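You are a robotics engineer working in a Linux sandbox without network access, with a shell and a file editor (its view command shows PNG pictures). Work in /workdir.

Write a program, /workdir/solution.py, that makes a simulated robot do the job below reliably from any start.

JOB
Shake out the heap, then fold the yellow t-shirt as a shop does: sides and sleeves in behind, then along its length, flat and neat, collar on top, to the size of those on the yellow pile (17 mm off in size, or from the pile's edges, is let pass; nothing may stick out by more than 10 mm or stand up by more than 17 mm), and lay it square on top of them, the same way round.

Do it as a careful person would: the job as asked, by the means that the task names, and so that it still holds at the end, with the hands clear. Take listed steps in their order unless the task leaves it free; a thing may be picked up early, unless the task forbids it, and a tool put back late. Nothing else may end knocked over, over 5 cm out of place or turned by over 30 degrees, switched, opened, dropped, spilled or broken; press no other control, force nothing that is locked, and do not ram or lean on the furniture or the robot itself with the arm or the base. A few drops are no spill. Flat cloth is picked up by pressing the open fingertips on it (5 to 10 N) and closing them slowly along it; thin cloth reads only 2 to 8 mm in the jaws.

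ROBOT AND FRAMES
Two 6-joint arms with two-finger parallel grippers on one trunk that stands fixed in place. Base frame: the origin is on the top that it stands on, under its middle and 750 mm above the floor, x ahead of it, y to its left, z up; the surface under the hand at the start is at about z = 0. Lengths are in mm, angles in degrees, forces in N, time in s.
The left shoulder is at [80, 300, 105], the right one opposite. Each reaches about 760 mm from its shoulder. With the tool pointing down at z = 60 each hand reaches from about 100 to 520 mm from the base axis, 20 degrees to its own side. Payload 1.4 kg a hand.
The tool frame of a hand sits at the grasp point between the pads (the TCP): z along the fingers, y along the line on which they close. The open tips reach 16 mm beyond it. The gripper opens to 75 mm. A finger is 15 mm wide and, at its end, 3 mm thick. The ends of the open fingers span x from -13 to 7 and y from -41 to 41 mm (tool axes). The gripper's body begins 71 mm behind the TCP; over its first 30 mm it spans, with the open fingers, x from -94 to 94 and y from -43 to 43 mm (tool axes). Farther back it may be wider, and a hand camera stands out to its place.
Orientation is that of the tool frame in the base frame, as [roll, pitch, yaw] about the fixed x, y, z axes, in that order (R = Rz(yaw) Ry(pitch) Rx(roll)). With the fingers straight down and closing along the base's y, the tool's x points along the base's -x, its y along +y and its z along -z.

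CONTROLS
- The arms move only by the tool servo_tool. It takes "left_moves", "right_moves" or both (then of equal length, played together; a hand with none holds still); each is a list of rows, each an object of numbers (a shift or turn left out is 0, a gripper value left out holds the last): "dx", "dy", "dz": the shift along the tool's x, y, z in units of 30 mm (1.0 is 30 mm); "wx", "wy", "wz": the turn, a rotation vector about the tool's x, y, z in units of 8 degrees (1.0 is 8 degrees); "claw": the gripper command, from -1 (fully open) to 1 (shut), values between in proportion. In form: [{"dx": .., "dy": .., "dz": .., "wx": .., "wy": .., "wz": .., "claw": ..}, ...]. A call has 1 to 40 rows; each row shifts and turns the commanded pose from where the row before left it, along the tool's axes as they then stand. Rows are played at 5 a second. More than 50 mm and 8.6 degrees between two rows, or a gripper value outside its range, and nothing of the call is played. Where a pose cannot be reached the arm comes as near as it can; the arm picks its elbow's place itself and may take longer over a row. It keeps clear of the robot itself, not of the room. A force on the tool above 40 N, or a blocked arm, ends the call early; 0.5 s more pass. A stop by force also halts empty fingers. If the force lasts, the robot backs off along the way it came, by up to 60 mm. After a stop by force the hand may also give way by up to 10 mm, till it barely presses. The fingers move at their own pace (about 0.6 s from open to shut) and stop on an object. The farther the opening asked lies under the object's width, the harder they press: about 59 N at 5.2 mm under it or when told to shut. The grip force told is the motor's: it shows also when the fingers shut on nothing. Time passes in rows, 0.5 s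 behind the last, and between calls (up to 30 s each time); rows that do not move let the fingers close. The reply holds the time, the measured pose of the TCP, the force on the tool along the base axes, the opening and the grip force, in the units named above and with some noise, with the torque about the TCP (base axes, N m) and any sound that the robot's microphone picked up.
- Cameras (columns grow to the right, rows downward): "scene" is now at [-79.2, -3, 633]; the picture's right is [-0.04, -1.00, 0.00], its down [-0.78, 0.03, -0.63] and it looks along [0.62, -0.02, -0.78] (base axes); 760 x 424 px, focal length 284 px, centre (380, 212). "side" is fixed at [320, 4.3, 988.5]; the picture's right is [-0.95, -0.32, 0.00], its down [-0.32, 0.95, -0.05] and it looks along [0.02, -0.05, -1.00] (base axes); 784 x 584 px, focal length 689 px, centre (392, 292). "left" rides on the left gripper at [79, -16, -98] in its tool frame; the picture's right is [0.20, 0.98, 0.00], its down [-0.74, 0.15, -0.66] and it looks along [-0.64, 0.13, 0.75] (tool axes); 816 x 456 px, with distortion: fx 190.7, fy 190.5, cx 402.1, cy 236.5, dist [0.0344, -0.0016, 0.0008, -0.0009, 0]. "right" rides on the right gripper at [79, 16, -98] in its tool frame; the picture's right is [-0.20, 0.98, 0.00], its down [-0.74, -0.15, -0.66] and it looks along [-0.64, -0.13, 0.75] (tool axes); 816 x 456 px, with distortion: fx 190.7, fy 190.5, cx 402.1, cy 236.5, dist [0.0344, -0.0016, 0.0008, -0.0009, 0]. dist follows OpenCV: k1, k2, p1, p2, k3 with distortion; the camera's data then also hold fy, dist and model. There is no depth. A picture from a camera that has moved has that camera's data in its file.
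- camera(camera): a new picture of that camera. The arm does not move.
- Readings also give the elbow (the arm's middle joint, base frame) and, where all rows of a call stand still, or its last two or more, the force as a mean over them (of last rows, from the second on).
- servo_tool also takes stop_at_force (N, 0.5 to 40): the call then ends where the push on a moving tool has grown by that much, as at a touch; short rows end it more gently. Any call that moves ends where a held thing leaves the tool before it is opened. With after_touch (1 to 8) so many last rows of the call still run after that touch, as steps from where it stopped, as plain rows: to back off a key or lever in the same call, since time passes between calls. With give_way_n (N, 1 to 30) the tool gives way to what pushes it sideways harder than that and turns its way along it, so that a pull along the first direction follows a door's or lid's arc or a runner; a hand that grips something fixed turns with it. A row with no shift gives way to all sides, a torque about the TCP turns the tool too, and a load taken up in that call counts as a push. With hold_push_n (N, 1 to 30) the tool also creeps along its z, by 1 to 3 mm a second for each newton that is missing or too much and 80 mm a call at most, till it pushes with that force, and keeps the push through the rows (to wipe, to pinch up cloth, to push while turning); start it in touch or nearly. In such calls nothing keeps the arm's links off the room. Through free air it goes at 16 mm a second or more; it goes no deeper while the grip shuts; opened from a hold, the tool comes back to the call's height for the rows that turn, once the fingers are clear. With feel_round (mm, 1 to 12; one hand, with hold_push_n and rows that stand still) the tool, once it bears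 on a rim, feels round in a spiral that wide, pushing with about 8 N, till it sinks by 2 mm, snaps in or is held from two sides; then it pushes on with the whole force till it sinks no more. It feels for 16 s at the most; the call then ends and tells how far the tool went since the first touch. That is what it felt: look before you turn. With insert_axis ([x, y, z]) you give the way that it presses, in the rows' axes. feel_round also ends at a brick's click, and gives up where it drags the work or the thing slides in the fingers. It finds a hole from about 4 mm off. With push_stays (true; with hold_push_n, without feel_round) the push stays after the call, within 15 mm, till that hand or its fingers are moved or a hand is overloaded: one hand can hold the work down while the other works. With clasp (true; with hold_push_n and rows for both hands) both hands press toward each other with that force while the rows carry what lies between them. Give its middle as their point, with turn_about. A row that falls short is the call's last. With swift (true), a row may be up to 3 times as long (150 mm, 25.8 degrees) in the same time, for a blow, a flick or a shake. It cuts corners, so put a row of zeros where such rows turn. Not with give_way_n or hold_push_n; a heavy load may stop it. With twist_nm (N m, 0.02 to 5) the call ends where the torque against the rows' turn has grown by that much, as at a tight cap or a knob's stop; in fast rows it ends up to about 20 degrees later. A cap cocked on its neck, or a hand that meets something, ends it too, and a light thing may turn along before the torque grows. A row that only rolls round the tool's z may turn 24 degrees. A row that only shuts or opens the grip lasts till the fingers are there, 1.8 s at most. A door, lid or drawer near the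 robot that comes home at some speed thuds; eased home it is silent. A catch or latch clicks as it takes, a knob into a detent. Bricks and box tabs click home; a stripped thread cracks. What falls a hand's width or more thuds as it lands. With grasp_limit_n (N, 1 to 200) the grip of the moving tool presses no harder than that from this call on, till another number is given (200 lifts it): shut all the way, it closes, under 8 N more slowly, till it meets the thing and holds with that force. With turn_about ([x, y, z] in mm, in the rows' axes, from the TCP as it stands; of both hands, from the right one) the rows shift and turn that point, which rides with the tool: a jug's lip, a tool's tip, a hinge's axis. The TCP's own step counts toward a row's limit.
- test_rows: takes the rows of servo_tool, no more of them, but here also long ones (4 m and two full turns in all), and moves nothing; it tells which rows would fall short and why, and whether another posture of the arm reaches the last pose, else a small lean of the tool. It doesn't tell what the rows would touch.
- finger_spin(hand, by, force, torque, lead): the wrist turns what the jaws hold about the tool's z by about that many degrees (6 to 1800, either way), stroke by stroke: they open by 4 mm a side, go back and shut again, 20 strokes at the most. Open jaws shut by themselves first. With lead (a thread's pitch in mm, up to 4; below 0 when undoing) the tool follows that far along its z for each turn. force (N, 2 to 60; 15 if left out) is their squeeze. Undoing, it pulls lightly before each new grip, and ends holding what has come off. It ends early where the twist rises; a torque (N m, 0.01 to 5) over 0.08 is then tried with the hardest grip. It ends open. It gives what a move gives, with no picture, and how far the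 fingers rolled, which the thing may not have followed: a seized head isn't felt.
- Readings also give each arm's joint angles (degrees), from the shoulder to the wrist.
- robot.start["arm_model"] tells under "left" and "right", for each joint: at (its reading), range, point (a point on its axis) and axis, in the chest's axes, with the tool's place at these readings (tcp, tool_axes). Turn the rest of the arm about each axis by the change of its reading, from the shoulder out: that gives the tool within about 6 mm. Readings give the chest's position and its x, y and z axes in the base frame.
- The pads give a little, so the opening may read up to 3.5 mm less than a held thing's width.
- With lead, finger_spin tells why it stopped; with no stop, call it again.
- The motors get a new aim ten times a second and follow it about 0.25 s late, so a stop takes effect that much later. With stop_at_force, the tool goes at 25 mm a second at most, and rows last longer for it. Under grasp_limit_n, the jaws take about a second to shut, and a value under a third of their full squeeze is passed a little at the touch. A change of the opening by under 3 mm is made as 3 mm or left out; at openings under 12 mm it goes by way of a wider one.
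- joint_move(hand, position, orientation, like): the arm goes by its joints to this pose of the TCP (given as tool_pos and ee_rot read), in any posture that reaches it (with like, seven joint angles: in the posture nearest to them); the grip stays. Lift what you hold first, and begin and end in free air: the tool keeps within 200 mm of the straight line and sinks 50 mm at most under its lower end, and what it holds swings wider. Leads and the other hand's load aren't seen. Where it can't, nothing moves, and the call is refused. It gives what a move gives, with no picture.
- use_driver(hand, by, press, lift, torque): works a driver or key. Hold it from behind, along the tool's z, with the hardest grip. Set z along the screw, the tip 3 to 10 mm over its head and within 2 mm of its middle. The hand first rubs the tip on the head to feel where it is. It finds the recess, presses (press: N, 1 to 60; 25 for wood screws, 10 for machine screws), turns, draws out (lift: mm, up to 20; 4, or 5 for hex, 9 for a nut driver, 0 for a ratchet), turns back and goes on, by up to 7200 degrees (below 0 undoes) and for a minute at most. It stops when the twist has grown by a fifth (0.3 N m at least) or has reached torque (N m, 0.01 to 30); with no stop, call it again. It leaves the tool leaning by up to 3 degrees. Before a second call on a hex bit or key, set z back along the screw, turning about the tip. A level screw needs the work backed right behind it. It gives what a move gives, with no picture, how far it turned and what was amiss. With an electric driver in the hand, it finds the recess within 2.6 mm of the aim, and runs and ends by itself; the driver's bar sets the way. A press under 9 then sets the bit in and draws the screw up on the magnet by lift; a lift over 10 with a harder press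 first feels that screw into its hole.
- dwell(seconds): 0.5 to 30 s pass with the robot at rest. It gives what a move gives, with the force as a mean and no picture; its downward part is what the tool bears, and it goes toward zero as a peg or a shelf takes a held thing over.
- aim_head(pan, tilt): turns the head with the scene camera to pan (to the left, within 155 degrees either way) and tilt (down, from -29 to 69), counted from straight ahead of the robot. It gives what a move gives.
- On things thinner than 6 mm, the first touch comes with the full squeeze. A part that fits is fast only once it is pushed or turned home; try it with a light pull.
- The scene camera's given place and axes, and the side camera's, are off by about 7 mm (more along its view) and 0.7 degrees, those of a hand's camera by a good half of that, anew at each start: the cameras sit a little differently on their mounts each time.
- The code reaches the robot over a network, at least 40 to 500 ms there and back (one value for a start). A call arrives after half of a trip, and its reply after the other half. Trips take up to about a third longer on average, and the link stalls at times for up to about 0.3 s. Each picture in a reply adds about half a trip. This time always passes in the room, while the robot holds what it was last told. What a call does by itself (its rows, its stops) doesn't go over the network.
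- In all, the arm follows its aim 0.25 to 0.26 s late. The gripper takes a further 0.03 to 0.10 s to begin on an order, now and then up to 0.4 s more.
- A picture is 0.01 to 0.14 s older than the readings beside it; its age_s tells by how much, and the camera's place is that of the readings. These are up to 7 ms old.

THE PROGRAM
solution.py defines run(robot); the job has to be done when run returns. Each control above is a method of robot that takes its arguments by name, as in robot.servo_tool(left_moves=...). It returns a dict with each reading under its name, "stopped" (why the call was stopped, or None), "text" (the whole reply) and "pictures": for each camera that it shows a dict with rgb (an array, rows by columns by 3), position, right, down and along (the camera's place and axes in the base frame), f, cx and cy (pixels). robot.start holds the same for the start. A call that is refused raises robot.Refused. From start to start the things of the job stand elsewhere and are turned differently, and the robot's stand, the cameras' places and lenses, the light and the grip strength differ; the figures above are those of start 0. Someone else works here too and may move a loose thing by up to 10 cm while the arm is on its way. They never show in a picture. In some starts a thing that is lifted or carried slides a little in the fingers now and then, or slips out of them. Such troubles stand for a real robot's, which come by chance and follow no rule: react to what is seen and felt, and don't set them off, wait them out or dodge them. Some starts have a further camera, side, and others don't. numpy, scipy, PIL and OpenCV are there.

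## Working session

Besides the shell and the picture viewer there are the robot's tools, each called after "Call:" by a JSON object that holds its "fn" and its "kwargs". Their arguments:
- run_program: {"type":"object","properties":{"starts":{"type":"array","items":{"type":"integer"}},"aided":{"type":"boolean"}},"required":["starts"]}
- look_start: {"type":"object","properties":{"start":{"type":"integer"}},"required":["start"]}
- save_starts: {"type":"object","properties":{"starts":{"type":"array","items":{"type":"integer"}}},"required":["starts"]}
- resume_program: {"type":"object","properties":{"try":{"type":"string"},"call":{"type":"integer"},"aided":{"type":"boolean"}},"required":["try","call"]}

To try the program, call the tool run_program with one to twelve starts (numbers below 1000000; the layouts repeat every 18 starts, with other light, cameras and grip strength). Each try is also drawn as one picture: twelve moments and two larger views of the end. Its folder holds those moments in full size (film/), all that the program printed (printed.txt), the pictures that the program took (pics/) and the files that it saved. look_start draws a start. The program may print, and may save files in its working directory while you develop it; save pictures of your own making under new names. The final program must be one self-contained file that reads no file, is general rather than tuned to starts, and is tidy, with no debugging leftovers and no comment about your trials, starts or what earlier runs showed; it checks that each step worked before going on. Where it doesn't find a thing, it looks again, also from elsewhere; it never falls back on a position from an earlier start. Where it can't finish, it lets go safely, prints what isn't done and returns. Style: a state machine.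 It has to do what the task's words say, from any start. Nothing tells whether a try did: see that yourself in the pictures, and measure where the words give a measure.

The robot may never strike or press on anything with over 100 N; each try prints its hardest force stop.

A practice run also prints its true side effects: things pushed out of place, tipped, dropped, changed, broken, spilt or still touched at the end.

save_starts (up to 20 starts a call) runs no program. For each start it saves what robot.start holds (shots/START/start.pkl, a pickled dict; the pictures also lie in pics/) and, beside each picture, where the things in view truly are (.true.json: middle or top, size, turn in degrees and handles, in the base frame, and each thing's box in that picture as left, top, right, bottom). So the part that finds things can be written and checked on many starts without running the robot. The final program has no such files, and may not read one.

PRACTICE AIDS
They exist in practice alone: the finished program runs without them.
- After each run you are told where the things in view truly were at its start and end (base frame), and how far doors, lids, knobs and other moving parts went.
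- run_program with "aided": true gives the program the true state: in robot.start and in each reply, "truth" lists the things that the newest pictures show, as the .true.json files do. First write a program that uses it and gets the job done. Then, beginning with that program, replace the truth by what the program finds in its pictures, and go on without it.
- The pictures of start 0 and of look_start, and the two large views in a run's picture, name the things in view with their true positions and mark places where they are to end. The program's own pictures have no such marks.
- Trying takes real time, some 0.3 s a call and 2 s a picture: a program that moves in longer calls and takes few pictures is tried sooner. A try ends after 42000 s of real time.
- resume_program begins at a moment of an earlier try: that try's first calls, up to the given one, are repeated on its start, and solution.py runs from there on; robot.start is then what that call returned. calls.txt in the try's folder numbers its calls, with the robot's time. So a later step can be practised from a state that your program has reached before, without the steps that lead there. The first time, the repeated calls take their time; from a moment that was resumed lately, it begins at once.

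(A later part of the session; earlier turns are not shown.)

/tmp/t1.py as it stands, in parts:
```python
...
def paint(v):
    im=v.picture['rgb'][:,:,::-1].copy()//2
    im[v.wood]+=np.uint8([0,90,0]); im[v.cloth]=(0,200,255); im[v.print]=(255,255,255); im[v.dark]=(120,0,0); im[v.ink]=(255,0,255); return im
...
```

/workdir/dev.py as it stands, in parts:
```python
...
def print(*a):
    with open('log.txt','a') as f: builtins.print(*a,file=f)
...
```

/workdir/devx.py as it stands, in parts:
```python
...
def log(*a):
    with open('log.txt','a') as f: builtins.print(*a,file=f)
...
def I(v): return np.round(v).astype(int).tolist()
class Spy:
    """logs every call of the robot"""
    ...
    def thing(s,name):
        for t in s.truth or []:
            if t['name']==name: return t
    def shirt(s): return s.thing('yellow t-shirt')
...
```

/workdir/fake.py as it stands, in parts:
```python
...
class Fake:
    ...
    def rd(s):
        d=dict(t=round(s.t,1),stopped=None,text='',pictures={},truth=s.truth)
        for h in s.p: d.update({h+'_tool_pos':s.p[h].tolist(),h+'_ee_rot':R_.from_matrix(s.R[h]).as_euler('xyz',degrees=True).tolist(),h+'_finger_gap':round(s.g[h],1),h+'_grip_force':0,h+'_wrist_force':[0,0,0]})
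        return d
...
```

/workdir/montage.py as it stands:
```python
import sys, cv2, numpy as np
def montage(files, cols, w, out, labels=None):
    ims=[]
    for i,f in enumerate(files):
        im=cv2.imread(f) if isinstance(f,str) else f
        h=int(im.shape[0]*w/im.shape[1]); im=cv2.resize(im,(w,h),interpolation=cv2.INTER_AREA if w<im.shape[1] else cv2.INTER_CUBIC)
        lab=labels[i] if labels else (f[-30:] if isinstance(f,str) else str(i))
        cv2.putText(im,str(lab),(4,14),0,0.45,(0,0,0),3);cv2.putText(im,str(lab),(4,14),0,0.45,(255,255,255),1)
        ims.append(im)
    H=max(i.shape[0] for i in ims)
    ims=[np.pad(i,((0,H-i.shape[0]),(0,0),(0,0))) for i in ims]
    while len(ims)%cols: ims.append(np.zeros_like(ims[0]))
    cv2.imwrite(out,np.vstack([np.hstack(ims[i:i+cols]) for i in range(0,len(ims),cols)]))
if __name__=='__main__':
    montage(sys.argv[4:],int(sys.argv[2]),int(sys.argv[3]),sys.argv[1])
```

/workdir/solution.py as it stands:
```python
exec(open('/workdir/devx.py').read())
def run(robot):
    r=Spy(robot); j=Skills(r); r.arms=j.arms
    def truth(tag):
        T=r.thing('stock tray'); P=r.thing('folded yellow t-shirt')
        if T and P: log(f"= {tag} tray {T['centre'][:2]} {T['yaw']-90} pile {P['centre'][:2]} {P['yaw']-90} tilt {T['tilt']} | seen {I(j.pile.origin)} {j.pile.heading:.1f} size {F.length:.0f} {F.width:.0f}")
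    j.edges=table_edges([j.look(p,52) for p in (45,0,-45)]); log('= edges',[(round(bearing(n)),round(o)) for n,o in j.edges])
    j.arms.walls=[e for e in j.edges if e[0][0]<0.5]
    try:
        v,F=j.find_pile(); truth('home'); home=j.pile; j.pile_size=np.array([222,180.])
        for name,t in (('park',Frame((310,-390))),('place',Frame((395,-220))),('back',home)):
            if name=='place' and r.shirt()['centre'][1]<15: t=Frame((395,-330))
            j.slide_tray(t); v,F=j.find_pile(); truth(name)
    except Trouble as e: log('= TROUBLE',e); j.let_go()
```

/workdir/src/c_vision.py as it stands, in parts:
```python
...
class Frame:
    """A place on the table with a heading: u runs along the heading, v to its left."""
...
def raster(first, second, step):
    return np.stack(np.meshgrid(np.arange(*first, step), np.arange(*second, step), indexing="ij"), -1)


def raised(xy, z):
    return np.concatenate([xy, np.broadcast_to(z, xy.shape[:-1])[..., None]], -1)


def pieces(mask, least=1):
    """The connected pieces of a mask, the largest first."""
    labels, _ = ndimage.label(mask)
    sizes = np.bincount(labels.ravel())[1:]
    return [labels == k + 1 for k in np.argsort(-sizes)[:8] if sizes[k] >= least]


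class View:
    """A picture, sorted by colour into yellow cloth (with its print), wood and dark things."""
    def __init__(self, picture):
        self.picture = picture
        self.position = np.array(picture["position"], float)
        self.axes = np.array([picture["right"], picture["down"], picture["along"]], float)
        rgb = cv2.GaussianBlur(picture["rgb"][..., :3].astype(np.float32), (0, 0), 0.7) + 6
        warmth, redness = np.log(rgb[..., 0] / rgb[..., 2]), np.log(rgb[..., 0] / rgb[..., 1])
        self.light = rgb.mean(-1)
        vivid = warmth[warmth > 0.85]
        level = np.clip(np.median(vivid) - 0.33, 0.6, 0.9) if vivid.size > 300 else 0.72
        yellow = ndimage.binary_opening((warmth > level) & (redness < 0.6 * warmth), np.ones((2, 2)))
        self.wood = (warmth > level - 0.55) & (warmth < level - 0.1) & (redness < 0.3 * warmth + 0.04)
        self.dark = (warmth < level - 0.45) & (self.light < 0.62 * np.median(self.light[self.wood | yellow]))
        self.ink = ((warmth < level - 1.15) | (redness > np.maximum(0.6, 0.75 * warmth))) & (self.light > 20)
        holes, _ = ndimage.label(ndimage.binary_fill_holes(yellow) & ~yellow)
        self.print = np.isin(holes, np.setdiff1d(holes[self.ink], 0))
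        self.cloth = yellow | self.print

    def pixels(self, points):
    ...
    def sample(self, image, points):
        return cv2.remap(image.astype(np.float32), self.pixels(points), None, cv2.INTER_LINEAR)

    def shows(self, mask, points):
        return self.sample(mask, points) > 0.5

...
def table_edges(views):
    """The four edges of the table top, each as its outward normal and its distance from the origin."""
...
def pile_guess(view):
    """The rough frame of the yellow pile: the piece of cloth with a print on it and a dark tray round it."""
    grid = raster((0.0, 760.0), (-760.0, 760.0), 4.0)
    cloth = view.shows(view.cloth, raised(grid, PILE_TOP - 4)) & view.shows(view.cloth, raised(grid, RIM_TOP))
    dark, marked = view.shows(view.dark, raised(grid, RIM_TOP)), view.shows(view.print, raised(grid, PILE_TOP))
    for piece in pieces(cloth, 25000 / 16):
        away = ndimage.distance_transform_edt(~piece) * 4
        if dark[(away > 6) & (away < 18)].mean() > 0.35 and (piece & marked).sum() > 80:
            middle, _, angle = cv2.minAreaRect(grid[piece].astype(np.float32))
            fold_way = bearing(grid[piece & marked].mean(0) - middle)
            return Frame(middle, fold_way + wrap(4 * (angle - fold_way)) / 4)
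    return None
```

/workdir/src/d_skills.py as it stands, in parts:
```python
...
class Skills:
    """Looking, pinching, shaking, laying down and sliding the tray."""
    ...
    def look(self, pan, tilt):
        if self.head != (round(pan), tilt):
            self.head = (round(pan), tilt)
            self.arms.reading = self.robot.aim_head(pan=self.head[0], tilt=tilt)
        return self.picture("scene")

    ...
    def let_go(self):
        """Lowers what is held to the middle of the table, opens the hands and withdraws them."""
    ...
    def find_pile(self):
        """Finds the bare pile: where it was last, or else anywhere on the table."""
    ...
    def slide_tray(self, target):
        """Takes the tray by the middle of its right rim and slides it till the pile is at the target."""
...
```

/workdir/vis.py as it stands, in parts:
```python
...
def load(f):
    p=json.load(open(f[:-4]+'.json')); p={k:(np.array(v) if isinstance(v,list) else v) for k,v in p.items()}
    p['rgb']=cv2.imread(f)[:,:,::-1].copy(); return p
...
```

```bash
cd /workdir && ls runs | tail -15; for d in runs/023_*; do echo $d; grep '^=' $d/log.txt; done; cat runs/023_start11/log.txt; ls runs/023_start11 runs/023_start11/pics; cat fake.py; cat /tmp/t1.py; cat last.py show.py
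```

```text
019_start26
020_start26
021_start26
023_start0
023_start10
023_start11
023_start12
023_start14
023_start15
023_start16
023_start17
023_start2
023_start3
023_start5
023_start7
runs/023_start0
= edges [(0, 565), (90, 487), (180, 205), (-90, 894)]
runs/023_start10
= edges [(0, 553), (90, 877), (180, 197), (-90, 718)]
runs/023_start11
= edges [(0, 547), (90, 575), (180, 199), (-90, 791)]
= TROUBLE the yellow pile is not seen
runs/023_start12
= edges [(0, 547), (90, 667), (180, 197), (-90, 689)]
runs/023_start14
= edges [(-45, 891), (45, 398), (135, 424), (-135, 350)]
runs/023_start15
= edges [(0, 497), (90, 529), (180, 257), (-90, 851)]
runs/023_start16
= edges [(1, 569), (91, 436), (-179, 200), (-89, 895)]
runs/023_start17
= edges [(0, 509), (90, 535), (180, 261), (-90, 859)]
runs/023_start2
= edges [(0, 505), (90, 527), (180, 247), (-90, 845)]
runs/023_start3
= edges [(-1, 560), (89, 788), (179, 228), (-91, 582)]
runs/023_start5
= edges [(0, 493), (90, 623), (180, 253), (-90, 737)]
runs/023_start7
= edges [(0, 493), (90, 419), (180, 263), (-90, 894)]
 #1 [1s t=1.8] aim_head  
 #2 [2s t=] camera scene  [[382,74,1],[367,24,2],[389,-32,1],[320,110,1]] n[364,30,69] open 0.18 top 106.0
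 #3 [3s t=3.5] aim_head  
 #4 [4s t=] camera scene  [[382,74,1],[367,24,2],[389,-32,1],[320,110,1]] n[364,30,69] open 0.18 top 106.0
 #5 [5s t=5.2] aim_head  
 #6 [6s t=] camera scene  [[382,74,1],[367,24,2],[389,-32,1],[320,110,1]] n[364,30,69] open 0.18 top 106.0
= edges [(0, 547), (90, 575), (180, 199), (-90, 791)]
 #7 [8s t=7.7]    | l8 [331,318,230] e[1,-2,0] a[30,2,4] F[1,0,0] g74.9/0 | r8 [273,-320,399] e[3,0,-1] a[57,-5,-5] F[0,2,-3] g74.9/0
 #8 [8s t=8.9] aim_head  
 #9 [9s t=] camera scene  [[382,74,1],[367,24,2],[389,-32,1],[320,110,1]] n[364,30,69] open 0.18 top 106.0
 #10 [10s t=10.5] aim_head  
 #11 [11s t=] camera scene  [[382,74,1],[367,24,2],[389,-32,1],[320,110,1]] n[364,30,69] open 0.18 top 106.0
 #12 [12s t=12.1] aim_head  
 #13 [13s t=] camera scene  [[382,74,1],[367,24,2],[389,-32,1],[320,110,1]] n[364,30,69] open 0.18 top 106.0
 #14 [15s t=14.6] aim_head  
 #15 [15s t=] camera scene  [[382,74,1],[367,24,2],[389,-32,1],[320,110,1]] n[364,30,69] open 0.18 top 106.0
 #16 [17s t=17.4] aim_head  
 #17 [18s t=] camera scene  [[382,74,1],[367,24,2],[389,-32,1],[320,110,1]] n[364,30,69] open 0.18 top 106.0
= TROUBLE the yellow pile is not seen
 #18 [20s t=20.0]    | l9 [330,320,228] e[0,0,-2] a[35,3,4] F[0,0,2] g30.1/0 | r9 [327,-319,229] e[-3,1,-1] a[35,-3,-4] F[1,0,3] g30.1/0
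runs/023_start11:
calls.txt
film
film.png
log.txt
pics
printed.txt
solution.py

runs/023_start11/pics:
000_left.json
000_left.png
000_right.json
000_right.png
000_scene.json
000_scene.png
000_side.json
000_side.png
002_scene.json
002_scene.png
004_scene.json
004_scene.png
006_scene.json
006_scene.png
009_scene.json
009_scene.png
011_scene.json
011_scene.png
013_scene.json
013_scene.png
015_scene.json
015_scene.png
017_scene.json
017_scene.png
"""dry run of solution.py: kinematics only"""
import sys,numpy as np
from scipy.spatial.transform import Rotation as R_
class Fake:
    class Refused(Exception): pass
    def __init__(s,l=(232,203,85),r=(230,-202,85),gap=4,truth=None):
        s.p={'left':np.array(l,float),'right':np.array(r,float)}; s.R={h:R_.from_euler('xyz',[180,0,180],degrees=True).as_matrix() for h in s.p}; s.g={h:gap for h in s.p}; s.t=0; s.truth=truth; s.start=s.rd()
    def rd(s):
        d=dict(t=round(s.t,1),stopped=None,text='',pictures={},truth=s.truth)
        for h in s.p: d.update({h+'_tool_pos':s.p[h].tolist(),h+'_ee_rot':R_.from_matrix(s.R[h]).as_euler('xyz',degrees=True).tolist(),h+'_finger_gap':round(s.g[h],1),h+'_grip_force':0,h+'_wrist_force':[0,0,0]})
        return d
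    def servo_tool(s,**k):
        for h in s.p:
            for row in k.get(h+'_moves',[]):
                d=np.array([row[x] for x in('dx','dy','dz')])*30; w=np.array([row[x] for x in('wx','wy','wz')])*8
                m=3 if k.get('swift') else 1
                assert np.linalg.norm(d)<=50*m and np.linalg.norm(w)<=8.6*m,(d,w)
                s.p[h]=s.p[h]+s.R[h]@d; s.R[h]=s.R[h]@R_.from_rotvec(w,degrees=True).as_matrix(); s.g[h]=max(4,(1-row['claw'])*37.5)
        s.t+=0.5+0.2*max(len(k.get(h+'_moves',[])) for h in s.p); return s.rd()
    def __getattr__(s,n): return lambda **k: s.rd()
if __name__=='__main__':
    import os; os.makedirs('/tmp/f_start0',exist_ok=True); os.chdir('/tmp/f_start0'); open('log.txt','w')
    ns={}; exec(open('/workdir/solution.py').read(),ns)
    try: ns['run'](Fake(*eval(sys.argv[1]) if len(sys.argv)>1 else ()))
    finally: print(open('log.txt').read())
import sys,glob,pickle,json,time; sys.path.insert(0,'/workdir')
for f in sorted(glob.glob('/workdir/src/[a-c]_*.py')): exec(open(f).read())
from montage import montage
np.set_printoptions(precision=1,suppress=True,linewidth=200)
def paint(v):
    im=v.picture['rgb'][:,:,::-1].copy()//2
    im[v.wood]+=np.uint8([0,90,0]); im[v.cloth]=(0,200,255); im[v.print]=(255,255,255); im[v.dark]=(120,0,0); im[v.ink]=(255,0,255); return im
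if __name__=='__main__':
  ims=[]
  for d in sorted(glob.glob('shots/*'),key=lambda s:int(s[6:])):
    s=pickle.load(open(d+'/start.pkl','rb')); t0=time.process_time(); v=View(s['pictures']['scene'])
    T=json.load(open(d+'/pics/000_side.true.json'))['things']; P=[t for t in T if t['name'].startswith('folded')][0]
    g=pile_guess(v); o=f"{d} L{int(d[6:])%18} "
    if g:
        F=Folded(v,g,(42,22)); o+=f"pile err {F.frame.origin-P['centre'][:2]} {wrap(F.frame.heading-P['yaw']+90):.1f} size {F.length:.0f} {F.width:.0f}"
    e=table_edges([v]); o+=f" | table {bearing(e[0][0]):.0f} {[round(x[1]) for x in e]} cpu {time.process_time()-t0:.2f}"
    print(o)
    if len(ims)<18: ims.append(paint(v))
  montage(ims,4,480,'v/a.png')
import sys
from vis import *; from montage import montage
run=glob.glob(f'runs/{sys.argv[1]}*')[0]; print(open(run+'/log.txt').read())
fs=sorted(glob.glob(run+'/pics/*.png'))[1:]
if len(sys.argv)>2: fs=fs[-int(sys.argv[2]):]
ims=[top(load(f),(30,580),(-330,330),3,1.0) if 'side' in f else (cv2.imread(f)[:,130:640] if 'scene' in f else cv2.imread(f)) for f in fs]
montage(ims,min(3,len(ims)),600,'v/a.png',[f[-14:] for f in fs])
import sys,glob,os
from montage import montage
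from vis import *
run=glob.glob(f'runs/{sys.argv[1]}*')[0]; n=int(sys.argv[2]); cols=int(sys.argv[3]) if len(sys.argv)>3 else 3
fs=sorted(glob.glob(run+'/pics/*.png'))[-n:]
ims=[]
for f in fs:
    if 'side' in f: ims.append(top(load(f),(0,560),(-420,420),3,1.2))
    else: ims.append(cv2.imread(f))
montage(ims,cols,1800//cols,'v/a.png',[os.path.basename(f) for f in fs])
if os.path.exists(run+'/log.txt'): print(open(run+'/log.txt').read())
```

```bash
cd /workdir && cat runs/021_start26/solution.py; echo ------; cat runs/017_start26/solution.py; echo ------; cat runs/019_start26/solution.py
```

```text
exec(open('/workdir/devx.py').read())
def run(robot):
    r,a=begin(robot); a.walls=[(np.array([0,1.]),425)]; h='left'
    survey(r,a,h,(360,0),130)
    legs=[]
    for y in (70,0,-60):
        A=attitude(0,12,-40)
        legs+=[Leg({h:Goal(np.array([452,y,75.]),attitude(0,10),40)}),Leg({h:Goal(np.array([452,y,0.]))},pace=20),Leg({h:Goal(np.array([452,y,75.]))})]
    a.move(legs)
    survey(r,a,h,(360,0),130)
    a.move([away(a)]); r.camera(camera='side')
------
exec(open('/workdir/devx.py').read())
def run(robot):
    r,a=begin(robot); a.walls=[(np.array([0,1.]),425)]
    for h,s,H,T,e1,e2 in (('left',1,(145,149),(392,200),48,-12),('right',-1,(145,-142),(385,-200),-48,20)):
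        a.move([Leg({h:G(a,h,[220,s*170,130],0)}),Leg({h:Goal(at(H,75),attitude(0),30)})])
        a.move(pinch(a,{h:(H,0)},gap=30)[1:]+arc(a,{h:(np.array([H[0],e1]),None)},1.0,zend=28))
        a.move(let_go(a,[h],24,60)+[Leg({h:Goal(at(T,75),attitude(0),30)})])
        r.camera(camera=h)
        a.move(pinch(a,{h:(T,0)},gap=30)[1:]+arc(a,{h:(np.array([T[0],e2]),None)},0.9,zend=32))
        a.move(let_go(a,[h],24,60)+[away(a)])
    r.camera(camera='side')
    P={'left':(117,87),'right':(115,-82)}; A={h:attitude(SIDE[h]*30,-8) for h in HANDS}
    L=lambda z,g=None,**k: Leg({h:Goal(at(P[h],z),A[h],g) for h in HANDS},**k)
    a.move([Leg({h:Goal(np.array([220,SIDE[h]*130,120]),attitude(SIDE[h]*30)) for h in HANDS}),L(60,32),L(26,pace=25),L(1,pace=13),L(1,0.0,rows=2)])
    M=lambda x,z,lean: Leg({h:Goal(np.array([x,P[h][1],z]),attitude(SIDE[h]*30,lean,-SIDE[h]*60)) for h in HANDS},pace=35)
    a.move([M(125,45,10),M(290,185,30),M(330,185,30),M(465,60,22),M(480,38,20)])
    r.camera(camera='left')
    a.move(let_go(a,HANDS,24,60)+[away(a)])
    r.camera(camera='side'); r.camera(camera='scene')
------
exec(open('/workdir/devx.py').read())
def run(robot):
    r,a=begin(robot); a.walls=[(np.array([0,1.]),425)]; v=slot(2)
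    def M(x,z,half,hd,lean,gap=None,**k): return Leg({h:Goal(np.array([x,4+SIDE[h]*half,z*1.]),attitude(-SIDE[h]*hd,lean),gap) for h in HANDS},**k)
    if v==0:
        a.move([M(340,130,110,80,28),M(348,80,82,90,28,48),M(348,35,82,90,28,pace=25),M(348,2,82,90,28,pace=13),M(348,2,82,90,28,0,rows=2)])
        a.move([M(350,50,80,90,28,pace=25),M(420,170,80,85,40,pace=35),M(400,290,80,85,50,pace=35),M(240,290,80,85,50)])
        r.camera(camera='scene')
        a.move([M(220,245,80,85,45,pace=30),M(270,200,80,85,40,pace=30),M(420,60,80,90,30,pace=30),M(440,35,80,90,28,pace=15)])
    else:
        a.move([M(470,130,110,0,10),M(488,85,92,0,10,44),M(488,35,92,0,10,pace=25),M(488,2,92,0,10,pace=13),M(488,2,92,0,10,0,rows=2)])
        a.move([M(485,50,90,0,15,pace=25),M(420,170,90,10,35,pace=35),M(420,270,90,15,45,pace=35)])
        r.camera(camera='scene')
        a.move([M(440,210,90,10,40,pace=30),M(400,170,90,10,35,pace=30),M(270,60,90,0,10,pace=30),M(250,35,90,0,5,pace=15)])
    r.camera(camera='left')
    a.move(let_go(a,HANDS,30,70)+[away(a)])
    r.camera(camera='side'); r.camera(camera='scene')
```

```bash
cd /workdir && for n in 005 012 013 014; do echo "------ $n"; cat runs/${n}_start26/solution.py; done; cat > /tmp/t2.py <<'E'
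exec(open('/tmp/t1.py').read().split("if __name__")[0])
from vis import load
ims=[]
for n in (9,11,13):
    p=load(f'runs/023_start11/pics/{n:03d}_scene.png'); print(type(p), list(p.keys()) if isinstance(p,dict) else '')
    v=View(p); ims+= [p['rgb'][:,:,::-1].copy(),paint(v)]
    print(pile_guess(v))
montage(ims,2,760,'v/a.png')
E
cat vis.py; python /tmp/t2.py
```

```text
------ 005
import sys, os
sys.path.insert(0,'/workdir')
from dev import *
def run(robot):
    d=Dev(robot); v=variant()
    c=np.array(d.shirt()['centre']); g=np.array([c[0]-10,c[1]-10,78]); az=d.az('left',g)
    d.go(dict(left=([380,200,160],tool(-20,20)),right=([330,-330,200],tool(0,30))),dict(left=(g+[0,0,70],tool(az,20))),
         dict(left=(g,tool(az,10))),dict(left=(g-[0,0,2],None,1),n=3),dict(left=(g,),n=1),tag="grab")
    top=np.array([330,40,500.])
    def shake(tops,amp=100,k=2):
        segs=[]
        for i in range(k): segs+=[dict(n=1,**{h:(t-[0,0,amp],) for h,t in tops.items()}),dict(n=1,**{h:(t,) for h,t in tops.items()})]
        d.go(*segs,swift=True,tag="shake")
    d.go(dict(left=(g+[0,0,100],tool(az,35))),dict(left=(top,tool(-44,92))),step=48,tag="lift")
    shake(dict(left=top))
    d.head(0,45); d.cam('scene'); d.log()
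    def layout(h,top,sgn):
        c=np.array(d.shirt()['own_corners']); k=int(np.argmin(c[:,2])); z0=top[2]-c[k,2]
        p1=np.array([330,0,z0+5]); p2=np.array([330,sgn*190,z0-130])
        d.go({h:d.pose(h,p1,mintilt=70)},{h:d.pose(h,p2,mintilt=50)},tag="lay")
        d.cam('scene'); d.cam('side'); d.log()
        return k
    def pick(h,k,inward,nclose):
        low=np.array(d.shirt()['own_corners'][k]); xy=low[:2]+inward
        R=d.pose(h,[*xy,60],mintilt=5)[1]
        d.go(*d.pinch_segs({h:(xy,R,-0.3)},nclose=nclose),tag="pinch")
    k=layout('left',top,1)
    ncl=[2,4,6][v%3]
    pick('right',k,np.array([0,10]),ncl)
    top=np.array([300,-50,540.])
    d.go(dict(right=(d.cmd['right'][0]+[0,0,60],),left=(None,None,-1)),dict(right=([330,-20,200],tool(45,40)),left=([300,330,200],tool(0,30))),dict(right=(top,tool(46,100))),step=48,tag="lift2")
    shake(dict(right=top))
    d.cam('scene'); d.log()
    k2=layout('right',top,-1)
    pick('left',k2,np.array([0,-10]),ncl)
    L=np.array([400,215,420.]); Rr=np.array([400,-215,420.])
    d.go(dict(left=(d.cmd['left'][0]+[0,0,80],)),dict(left=d.pose('left',[380,150,250],mintilt=50),right=d.pose('right',[380,-200,330],mintilt=60)),dict(left=d.pose('left',L,mintilt=85),right=d.pose('right',Rr,mintilt=85)),tag="stretch")
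    d.cam('scene'); d.log()
    shake(dict(left=L,right=Rr))
    d.cam('scene'); d.log()
    d.go(dict(left=d.pose('left',[420,215,300],mintilt=60),right=d.pose('right',[420,-215,300],mintilt=60)),dict(left=d.pose('left',[200,205,50],mintilt=20),right=d.pose('right',[200,-205,50],mintilt=20)),tag="lay diag")
    d.head(0,55); d.cam('scene'); d.cam('side'); d.log()
    d.go(dict(right=(None,None,-0.3),n=1),dict(right=(d.cmd['right'][0]+[0,0,90],)),tag="release")
    k3=5-k2 if k2>1 else 2
    low=np.array(d.shirt()['own_corners'][k3])
    pick('right',k3,np.array([-8,0]),ncl)
    L=np.array([420,205,440.]); Rr=np.array([420,-205,440.])
    d.go(dict(right=(d.cmd['right'][0]+[0,0,80],)),dict(left=d.pose('left',[350,180,200],mintilt=50),right=d.pose('right',[380,-150,200],mintilt=50)),dict(left=d.pose('left',L,mintilt=85),right=d.pose('right',Rr,mintilt=85)),tag="stretch")
    d.head(0,45); d.cam('scene'); d.log()
    shake(dict(left=L,right=Rr))
    d.cam('scene'); d.log()
    d.go(dict(left=d.pose('left',[470,205,370],mintilt=75),right=d.pose('right',[470,-205,370],mintilt=75)),dict(left=d.pose('left',[200,180,60],mintilt=10),right=d.pose('right',[200,-180,60],mintilt=10)),dict(left=d.pose('left',[150,180,35]),right=d.pose('right',[150,-180,35])),tag="lay")
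    d.go(dict(left=(None,None,-0.3),right=(None,None,-0.3),n=1),dict(left=d.pose('left',[170,220,130],mintilt=15),right=d.pose('right',[170,-220,130],mintilt=15)),dict(left=([350,330,200],tool(5,30)),right=([350,-330,200],tool(-5,30))),tag="away")
    d.head(0,58); d.cam('scene'); d.cam('side'); d.log()
------ 012
exec(open('/workdir/devx.py').read())
def run(robot):
    r,a=begin(robot); a.walls=[(np.array([0,1.]),425)]
    r.camera(camera='scene'); c=corners(r)
    a.move([Leg({'right':Goal(gap=45)}),Leg({'right':Goal(a.pos['right']+[0,-10,50])}),Leg({'right':G(a,'right',[390,-130,120],20,10)})]+pinch(a,{'right':((415,-108),5)},gap=40))
    half=185
    def both(x,z,lean,hd=None,**k): return Leg({h:G(a,h,[x,SIDE[h]*half,z],None,lean) for h in HANDS},**k)
    a.move([Leg({'right':Goal(at(a.pos['right'],70))}),both(380,230,40),both(400,400,70)])
    half=taut(a)+4
    r.aim_head(pan=0,tilt=45); r.camera(camera='scene')
    shake(a,HANDS); r.camera(camera='scene')
    a.move([both(500,370,60),both(500,290,50),both(240,45,0),both(200,30,0)])
    r.aim_head(pan=0,tilt=58)
    a.move([Leg({h:Goal(gap=40) for h in HANDS}),Leg({h:Goal(a.pos[h]+[0,0,90]) for h in HANDS}),away(a)])
    r.camera(camera='scene'); r.camera(camera='side')
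------ 013
exec(open('/workdir/devx.py').read())
def run(robot):
    r,a=begin(robot); a.walls=[(np.array([0,1.]),425)]
    a.move([Leg({'left':G(a,'left',[400,170,120],-45),'right':G(a,'right',[420,-130,120],45)})]+pinch(a,{'left':((404,160),-45),'right':((430,-125),45)},gap=40))
    half=138
    def both(x,z,lean,hd=None,**k): return Leg({h:G(a,h,[x,SIDE[h]*half,z],None,lean) for h in HANDS},**k)
    a.move([Leg({h:Goal(at(a.pos[h],70)) for h in HANDS}),both(380,250,40),both(400,490,80)])
    half=taut(a)+3
    r.aim_head(pan=0,tilt=45); r.camera(camera='scene')
    shake(a,HANDS); r.camera(camera='scene')
    a.move([both(500,460,70),both(500,400,60),both(150,45,0),both(90,30,0)])
    r.aim_head(pan=0,tilt=58);r.camera(camera='scene'); r.camera(camera='side')
    a.move([Leg({h:Goal(gap=40) for h in HANDS}),Leg({h:Goal(a.pos[h]+[0,0,70]) for h in HANDS}),away(a)])
    r.camera(camera='scene'); r.camera(camera='side')
------ 014
exec(open('/workdir/devx.py').read())
def run(robot):
    r,a=begin(robot); a.walls=[(np.array([0,1.]),425)]
    def both(x,z,lean,half=162,**k): return Leg({h:G(a,h,[x,SIDE[h]*half,z],None,lean) for h in HANDS},**k)
    a.move([both(500,460,70),both(500,400,60),both(190,60,0,155),Leg({h:Goal(np.array([135,SIDE[h]*145,30]),attitude(-SIDE[h]*52)) for h in HANDS})])
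    r.aim_head(pan=0,tilt=58);r.camera(camera='scene'); r.camera(camera='side')
    a.move([Leg({h:Goal(gap=40) for h in HANDS}),Leg({h:Goal(a.pos[h]+[0,0,70]) for h in HANDS}),away(a)])
    r.camera(camera='scene'); r.camera(camera='side')
import numpy as np, cv2, json, glob
def load(f):
    p=json.load(open(f[:-4]+'.json')); p={k:(np.array(v) if isinstance(v,list) else v) for k,v in p.items()}
    p['rgb']=cv2.imread(f)[:,:,::-1].copy(); return p
def project(p,P):
    d=np.asarray(P,float)-p['position']; z=d@p['along']; z=np.where(z>1,z,np.nan)
    x=d@p['right']/z; y=d@p['down']/z
    if 'dist' in p:
        k1,k2,p1,p2,k3=p['dist']; r2=x*x+y*y; s=1+k1*r2+k2*r2*r2
        s=np.where(r2<9,s,np.nan)
        x,y=x*s+2*p1*x*y+p2*(r2+2*x*x), y*s+p1*(r2+2*y*y)+2*p2*x*y
    return np.stack([p['cx']+p['f']*x,p['cy']+p.get('fy',p['f'])*y],-1)
def top(p,x=(0,600),y=(-400,400),z=0,s=1.0,grid=True,marks=()):
    X,Y=np.meshgrid(np.arange(x[1],x[0],-s),np.arange(y[1],y[0],-s),indexing='ij')
    uv=np.nan_to_num(project(p,np.stack([X,Y,np.full_like(X,z,dtype=float)],-1)),nan=-100).astype(np.float32)
    im=cv2.remap(p['rgb'][:,:,::-1],uv[...,0],uv[...,1],cv2.INTER_CUBIC)
    if grid:
        for gx in range(int(np.ceil(x[0]/100))*100,x[1]+1,100):
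            for gy in range(int(np.ceil(y[0]/100))*100,y[1]+1,100):
                cv2.drawMarker(im,(int((y[1]-gy)/s),int((x[1]-gx)/s)),(255,255,255) if gy else (255,255,0),0,7)
    for m in marks: cv2.circle(im,(int((y[1]-m[1])/s),int((x[1]-m[0])/s)),3,(255,0,255),-1)
    return im
<class 'dict'> ['position', 'right', 'down', 'along', 'f', 'cx', 'cy', 'age_s', 'rgb']
None
<class 'dict'> ['position', 'right', 'down', 'along', 'f', 'cx', 'cy', 'age_s', 'rgb']
None
<class 'dict'> ['position', 'right', 'down', 'along', 'f', 'cx', 'cy', 'age_s', 'rgb']
None
```

View /workdir/v/a.png

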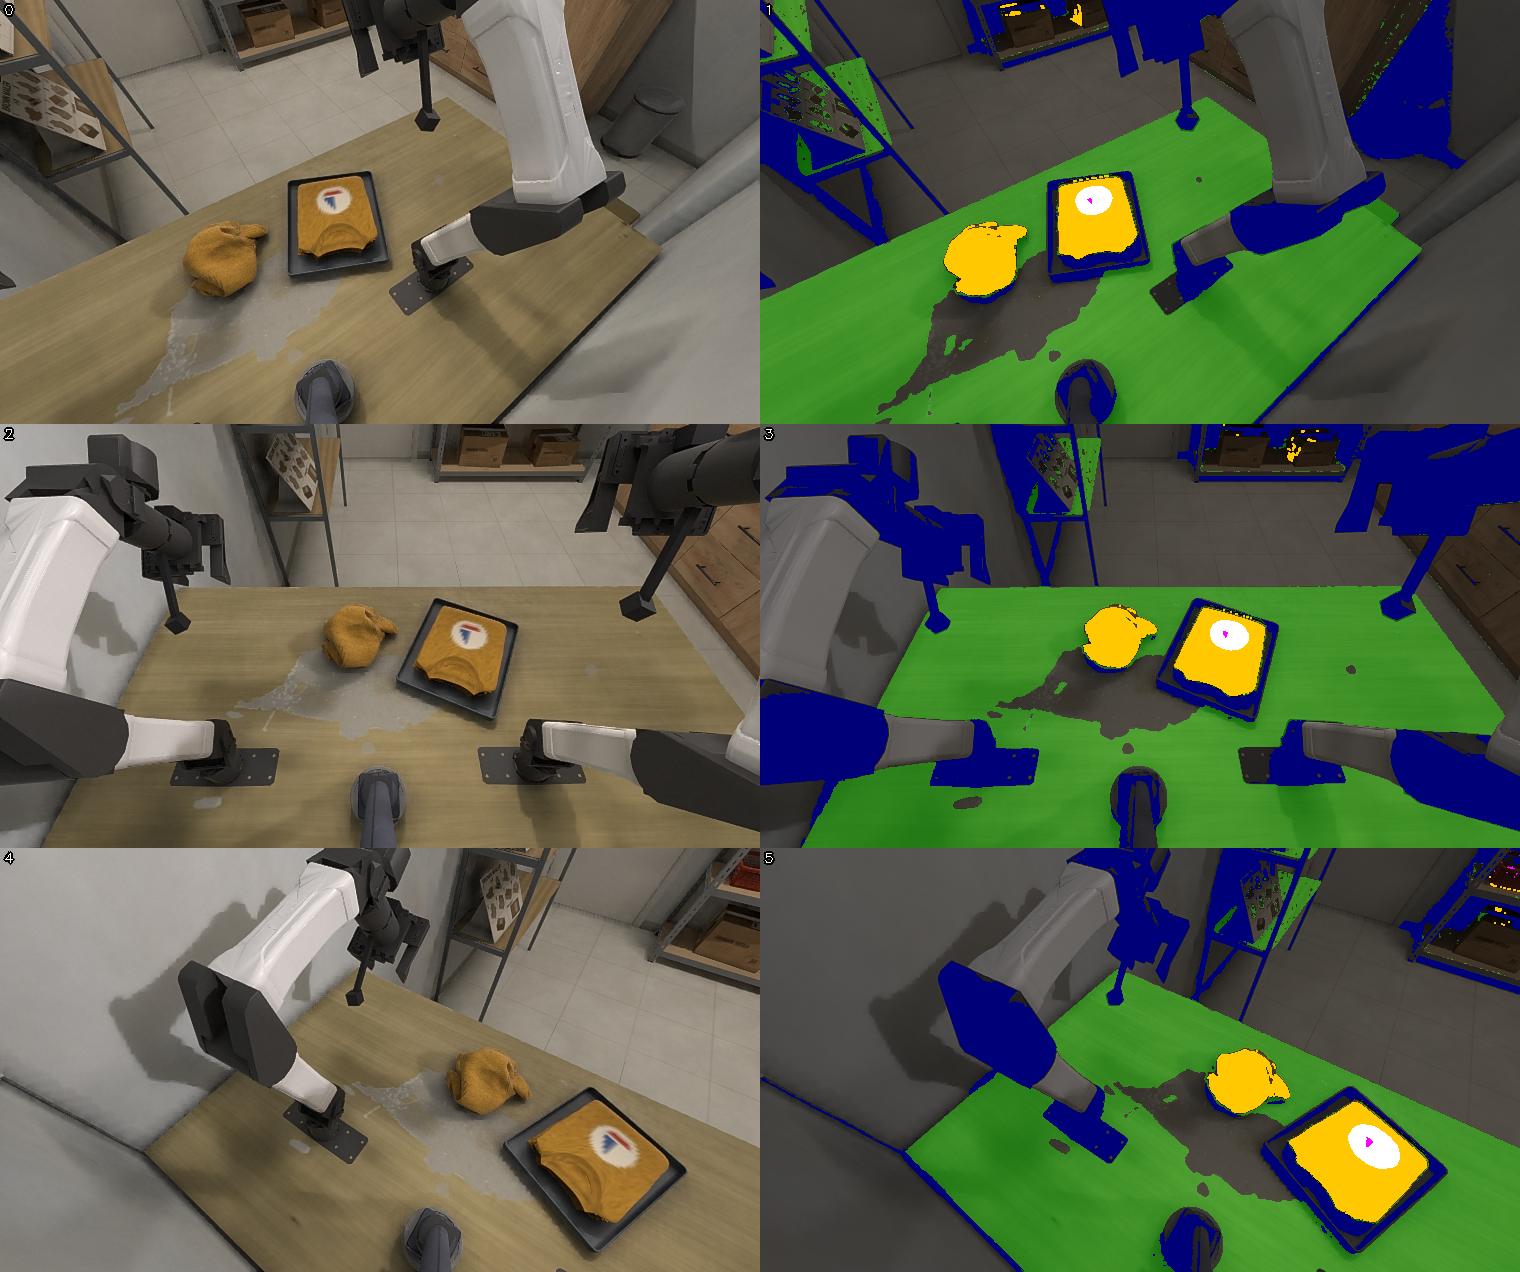

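```bash
cd /workdir && cat > /tmp/t2.py <<'E'
exec(open('/tmp/t1.py').read().split("if __name__")[0])
from vis import load
for f in sorted(glob.glob('runs/023_start*/pics/009_scene.png')):
    view=View(load(f))
    grid = raster((0.0, 760.0), (-760.0, 760.0), 4.0)
    cloth = view.shows(view.cloth, raised(grid, PILE_TOP - 4)) & view.shows(view.cloth, raised(grid, RIM_TOP))
    dark, marked = view.shows(view.dark, raised(grid, RIM_TOP)), view.shows(view.print, raised(grid, PILE_TOP))
    wood=view.shows(view.wood, raised(grid, RIM_TOP))
    o=[]
    for piece in pieces(cloth, 15000 / 16):
        away = ndimage.distance_transform_edt(~piece) * 4
        ring=(away > 6) & (away < 18)
        o.append((piece.sum()*16, round(dark[ring].mean(),2), round(wood[ring].mean(),2), (piece & marked).sum()))
    print(f,o)
E
python /tmp/t2.py
```

```text
runs/023_start0/pics/009_scene.png [(np.int64(37264), np.float64(0.47), np.float64(0.05), np.int64(441)), (np.int64(20784), np.float64(0.08), np.float64(0.51), np.int64(0))]
runs/023_start10/pics/009_scene.png [(np.int64(33216), np.float64(0.57), np.float64(0.09), np.int64(410))]
runs/023_start11/pics/009_scene.png [(np.int64(33856), np.float64(0.33), np.float64(0.05), np.int64(408)), (np.int64(19408), np.float64(0.15), np.float64(0.35), np.int64(0))]
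runs/023_start12/pics/009_scene.png [(np.int64(34160), np.float64(0.38), np.float64(0.08), np.int64(405)), (np.int64(20160), np.float64(0.1), np.float64(0.5), np.int64(0))]
runs/023_start14/pics/009_scene.png [(np.int64(35440), np.float64(0.51), np.float64(0.04), np.int64(400)), (np.int64(19504), np.float64(0.09), np.float64(0.46), np.int64(0))]
runs/023_start15/pics/009_scene.png [(np.int64(35776), np.float64(0.41), np.float64(0.07), np.int64(429)), (np.int64(20288), np.float64(0.12), np.float64(0.49), np.int64(0))]
runs/023_start16/pics/009_scene.png [(np.int64(38240), np.float64(0.54), np.float64(0.09), np.int64(432)), (np.int64(21632), np.float64(0.12), np.float64(0.47), np.int64(0))]
runs/023_start17/pics/009_scene.png [(np.int64(37552), np.float64(0.49), np.float64(0.06), np.int64(437)), (np.int64(20512), np.float64(0.09), np.float64(0.48), np.int64(0))]
runs/023_start2/pics/009_scene.png [(np.int64(34640), np.float64(0.51), np.float64(0.09), np.int64(416)), (np.int64(19664), np.float64(0.09), np.float64(0.54), np.int64(0))]
runs/023_start3/pics/009_scene.png [(np.int64(35328), np.float64(0.6), np.float64(0.05), np.int64(435)), (np.int64(24400), np.float64(0.13), np.float64(0.43), np.int64(0))]
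runs/023_start5/pics/009_scene.png [(np.int64(35408), np.float64(0.45), np.float64(0.09), np.int64(419)), (np.int64(21328), np.float64(0.15), np.float64(0.5), np.int64(0))]
runs/023_start7/pics/009_scene.png [(np.int64(36448), np.float64(0.54), np.float64(0.03), np.int64(422)), (np.int64(20224), np.float64(0.12), np.float64(0.44), np.int64(0))]
```

```bash
cd /workdir && ls runs | sed 's/_start/ /' | awk '{a[$1]=a[$1]" "$2} END{for(k in a) print k":"a[k]}' | sort; ls runs/005_start26/pics; cat runs/005_start26/calls.txt | cut -c1-150 | head -50
```

```text
003: 0
004: 0 18 36
005: 1 13 16 2 20 24 25 26 6 7 8 9
006: 10 14 3
007: 0 18 36 54
008: 26
009: 26
010: 26
011: 26
012: 26
013: 26
014: 26
015: 26
016: 26
017: 26
018: 26
019: 26
020: 26
021: 26
023: 0 10 11 12 14 15 16 17 2 3 5 7
000_left.json
000_left.png
000_right.json
000_right.png
000_scene.json
000_scene.png
000_side.json
000_side.png
007_scene.json
007_scene.png
009_scene.json
009_scene.png
010_side.json
010_side.png
016_scene.json
016_scene.png
018_scene.json
018_scene.png
019_side.json
019_side.png
023_scene.json
023_scene.png
025_scene.json
025_scene.png
028_scene.json
028_scene.png
029_side.json
029_side.png
035_scene.json
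035_scene.png
037_scene.json
037_scene.png
042_scene.json
042_scene.png
043_side.json
043_side.png
1 5.3 s servo_tool
2 8.3 s servo_tool
3 9.7 s servo_tool
4 11.0 s aim_head
5 11.1 s camera
6 13.6 s servo_tool
7 13.7 s camera
8 13.8 s camera
9 19.9 s servo_tool
10 23.5 s servo_tool
11 24.9 s servo_tool
12 25.0 s camera
13 27.8 s servo_tool
14 27.9 s camera
15 28.1 s camera
16 34.0 s servo_tool
17 37.3 s servo_tool
18 37.4 s camera
19 38.9 s servo_tool
20 39.0 s camera
21 42.0 s servo_tool
22 43.2 s aim_head
23 43.3 s camera
24 43.5 s camera
25 45.4 s servo_tool
26 50.6 s servo_tool
27 54.2 s servo_tool
28 55.4 s aim_head
29 55.5 s camera
30 57.0 s servo_tool
31 57.1 s camera
32 61.2 s servo_tool
33 64.0 s servo_tool
34 65.3 s aim_head
35 65.4 s camera
36 65.5 s camera
```

```bash
cd /workdir && cat > /tmp/t3.py <<'E'
import sys; sys.path.insert(0,'/workdir')
from montage import montage
import cv2,glob
ims=[];lab=[]
for d in sorted(glob.glob('runs/005_start*')):
    for n in ('025','029_side','037'):
        f=glob.glob(d+f'/pics/{n}*.png')
        if f:
            im=cv2.imread(f[0]); ims.append(im[:,150:610] if 'scene' in f[0] else cv2.resize(im[60:500,150:630],(460,424))); lab.append(d[9:]+' '+n)
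montage(ims,6,320,'v/a.png',lab)
E
python /tmp/t3.py
```

```text
(no output)
```

View /workdir/v/a.png

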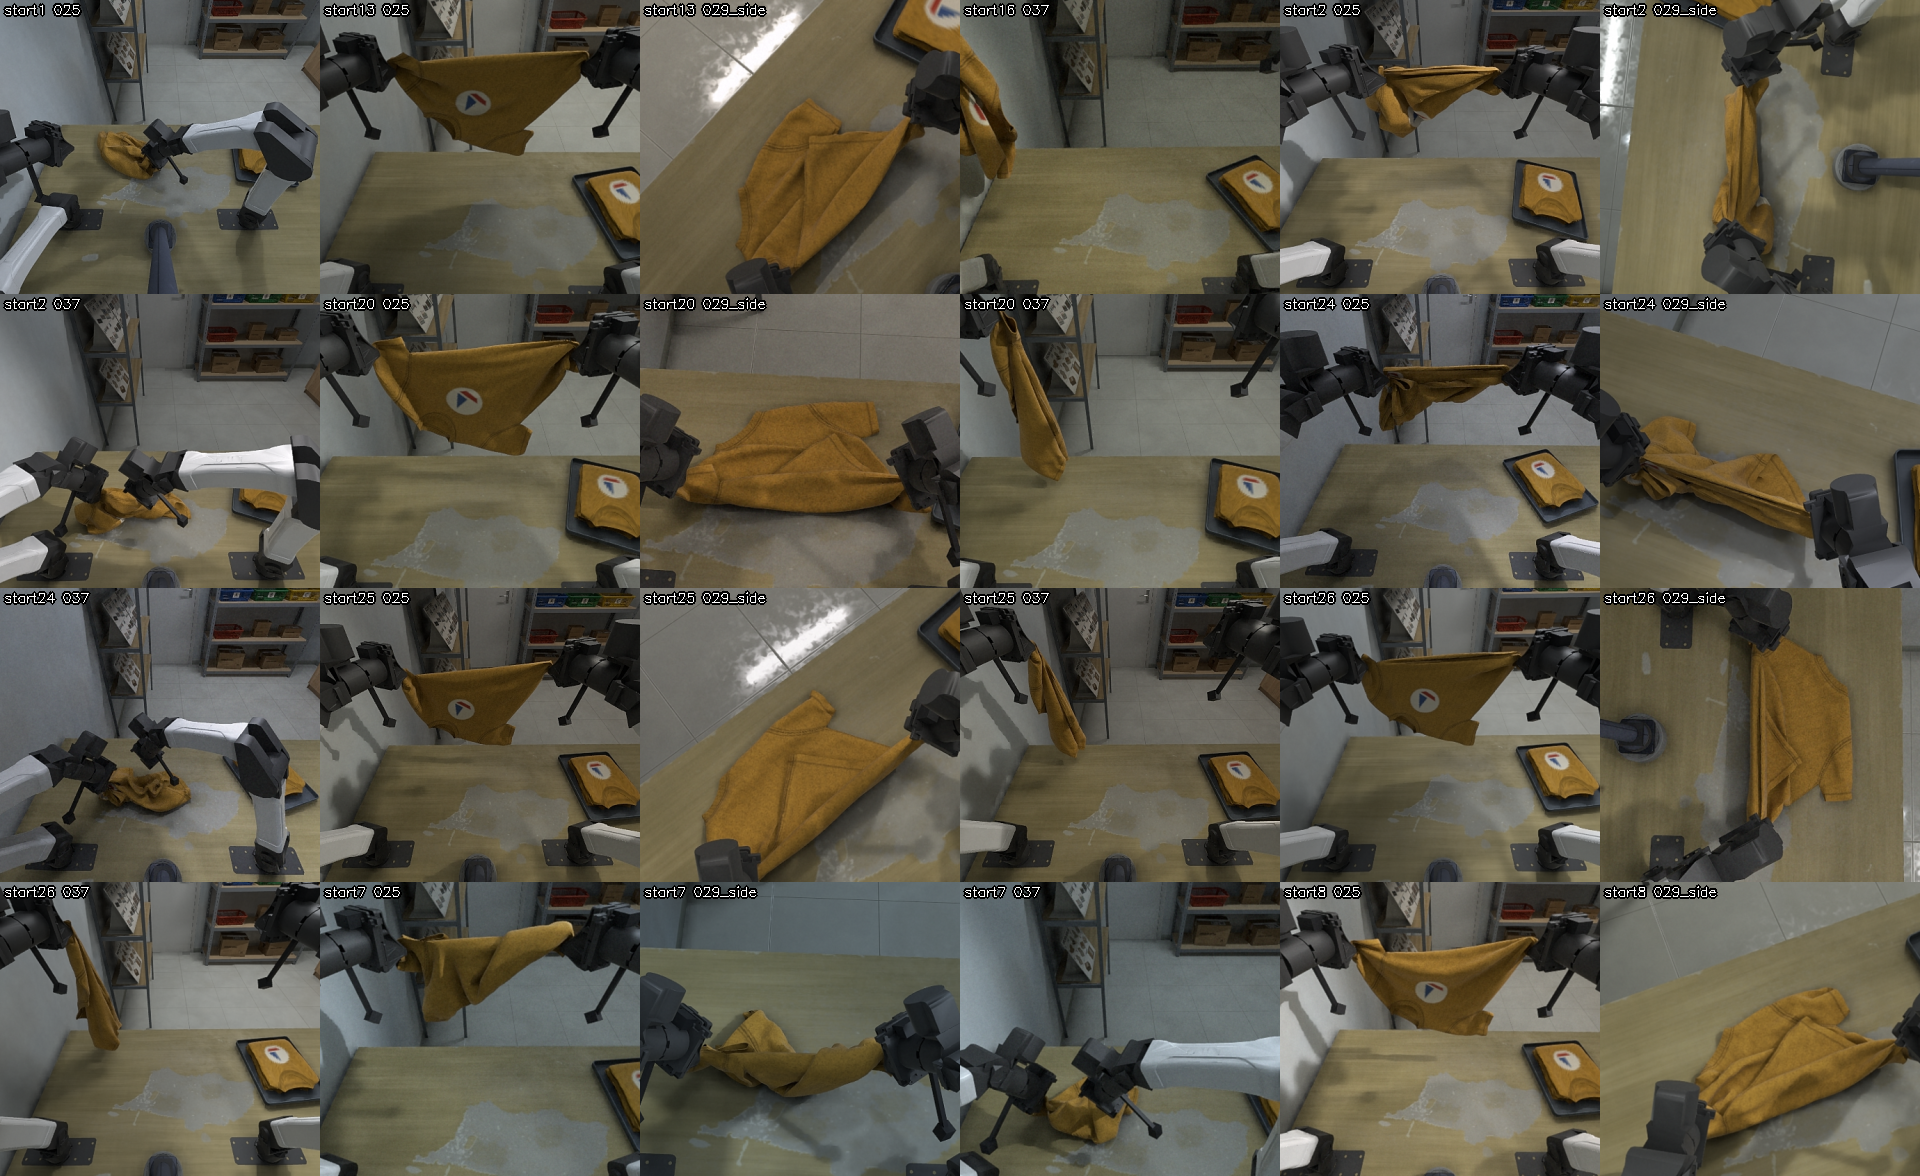

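```bash
cd /workdir && python - <<'E'
import re
p='src/c_vision.py'; s=open(p).read()
s=s.replace("""        return cv2.remap(image.astype(np.float32), self.pixels(points), None, cv2.INTER_LINEAR)
""","""        pixels = self.pixels(points).reshape(len(points), -1, 2)
        return cv2.remap(image.astype(np.float32), pixels, None, cv2.INTER_LINEAR).reshape(points.shape[:-1])
""")
s=s.replace("self.light < 0.62 * np.median","self.light < 0.8 * np.median")
s=s.replace("if dark[(away > 6) & (away < 18)].mean() > 0.35 and","if dark[(away > 6) & (away < 18)].mean() > 0.3 and")
open(p,'w').write(s)
E
python /tmp/t2.py | sed 's/np\.[a-z0-9]*//g'
cat > solution.py <<'E'
exec(open('/workdir/devx.py').read())
def run(robot):
    r=Spy(robot); j=Skills(r); r.arms=j.arms
    def truth(tag):
        T=r.thing('stock tray'); P=r.thing('folded yellow t-shirt')
        if T and P: log(f"= {tag} tray {T['centre'][:2]} {T['yaw']-90:.1f} pile {P['centre'][:2]} {P['yaw']-90:.1f} tilt {T['tilt']} | seen {I(j.pile.origin)} {j.pile.heading:.1f} size {F.length:.0f} {F.width:.0f}")
    try:
        j.edges=table_edges([j.look(p,52) for p in (45,0,-45)])
        j.arms.walls=[e for e in j.edges if e[0][0]<0.5]
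        v,F=j.find_pile(); truth('home'); home=j.pile; j.pile_size=np.array([222,180.])
        for name,t in (('park',Frame((310,-390))),('place',Frame((395,-220))),('back',home)):
            if name=='place' and r.shirt()['centre'][1]<15: t=Frame((395,-330))
            j.slide_tray(t); v,F=j.find_pile(); truth(name)
    except Trouble as e: log('= TROUBLE',e); j.let_go()
    except Exception: log('= CRASH',traceback.format_exc())
E
cat > /tmp/t4.py <<'E'
exec(open('/workdir/devx.py').read())
from fake import Fake
from vis import load
import json
class F2(Fake):
    def camera(s,camera): return dict(s.rd(),pictures={camera:load('/workdir/runs/023_start11/pics/009_scene.png')})
os.chdir('/tmp'); r=F2((396,297,113),(398,-297,119),75); j=Skills(r); j.pile_size=np.array([222,180.]); j.find_pile(); print(j.pile.origin,j.pile.heading)
for t in (Frame((310,-390)),Frame((395,-220))):
    try: j.slide_tray(t); print('ok')
    except Trouble as e: print(e)
E
PYTHONPATH=/workdir python /tmp/t4.py
```

```text
runs/023_start0/pics/009_scene.png [((37264), (0.52), (0.05), (441)), ((20784), (0.11), (0.51), (0))]
runs/023_start10/pics/009_scene.png [((33216), (0.62), (0.09), (410))]
runs/023_start11/pics/009_scene.png [((33856), (0.66), (0.05), (408)), ((19408), (0.25), (0.35), (0))]
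runs/023_start12/pics/009_scene.png [((34160), (0.59), (0.08), (405)), ((20160), (0.14), (0.5), (0))]
runs/023_start14/pics/009_scene.png [((35440), (0.53), (0.04), (400)), ((19504), (0.2), (0.46), (0))]
runs/023_start15/pics/009_scene.png [((35776), (0.63), (0.07), (429)), ((20288), (0.19), (0.49), (0))]
runs/023_start16/pics/009_scene.png [((38240), (0.54), (0.09), (432)), ((21632), (0.21), (0.47), (0))]
runs/023_start17/pics/009_scene.png [((37552), (0.52), (0.06), (437)), ((20512), (0.17), (0.48), (0))]
runs/023_start2/pics/009_scene.png [((34640), (0.55), (0.09), (416)), ((19664), (0.13), (0.54), (0))]
runs/023_start3/pics/009_scene.png [((35328), (0.64), (0.05), (435)), ((24400), (0.2), (0.43), (0))]
runs/023_start5/pics/009_scene.png [((35408), (0.56), (0.09), (419)), ((21328), (0.2), (0.5), (0))]
runs/023_start7/pics/009_scene.png [((36448), (0.54), (0.03), (422)), ((20224), (0.2), (0.44), (0))]Traceback (most recent call last):
  File "/tmp/t4.py", line 1, in <module>
    exec(open('/workdir/devx.py').read())
    ~~~~^^^^^^^^^^^^^^^^^^^^^^^^^^^^^^^^^
  File "<string>", line 2, in <module>
  File "/workdir/src/a_arm.py", line 2, in <module>
    import cv2
ModuleNotFoundError: No module named 'cv2'
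```

```bash
cd /workdir && echo $PYTHONPATH; sed -i '1i import sys; sys.path.insert(0,"/workdir")' /tmp/t4.py && python /tmp/t4.py
```

```text
[ 313.6 -198.6] -23.399268974153227
ok
the tray's rim is not where it was seen
```

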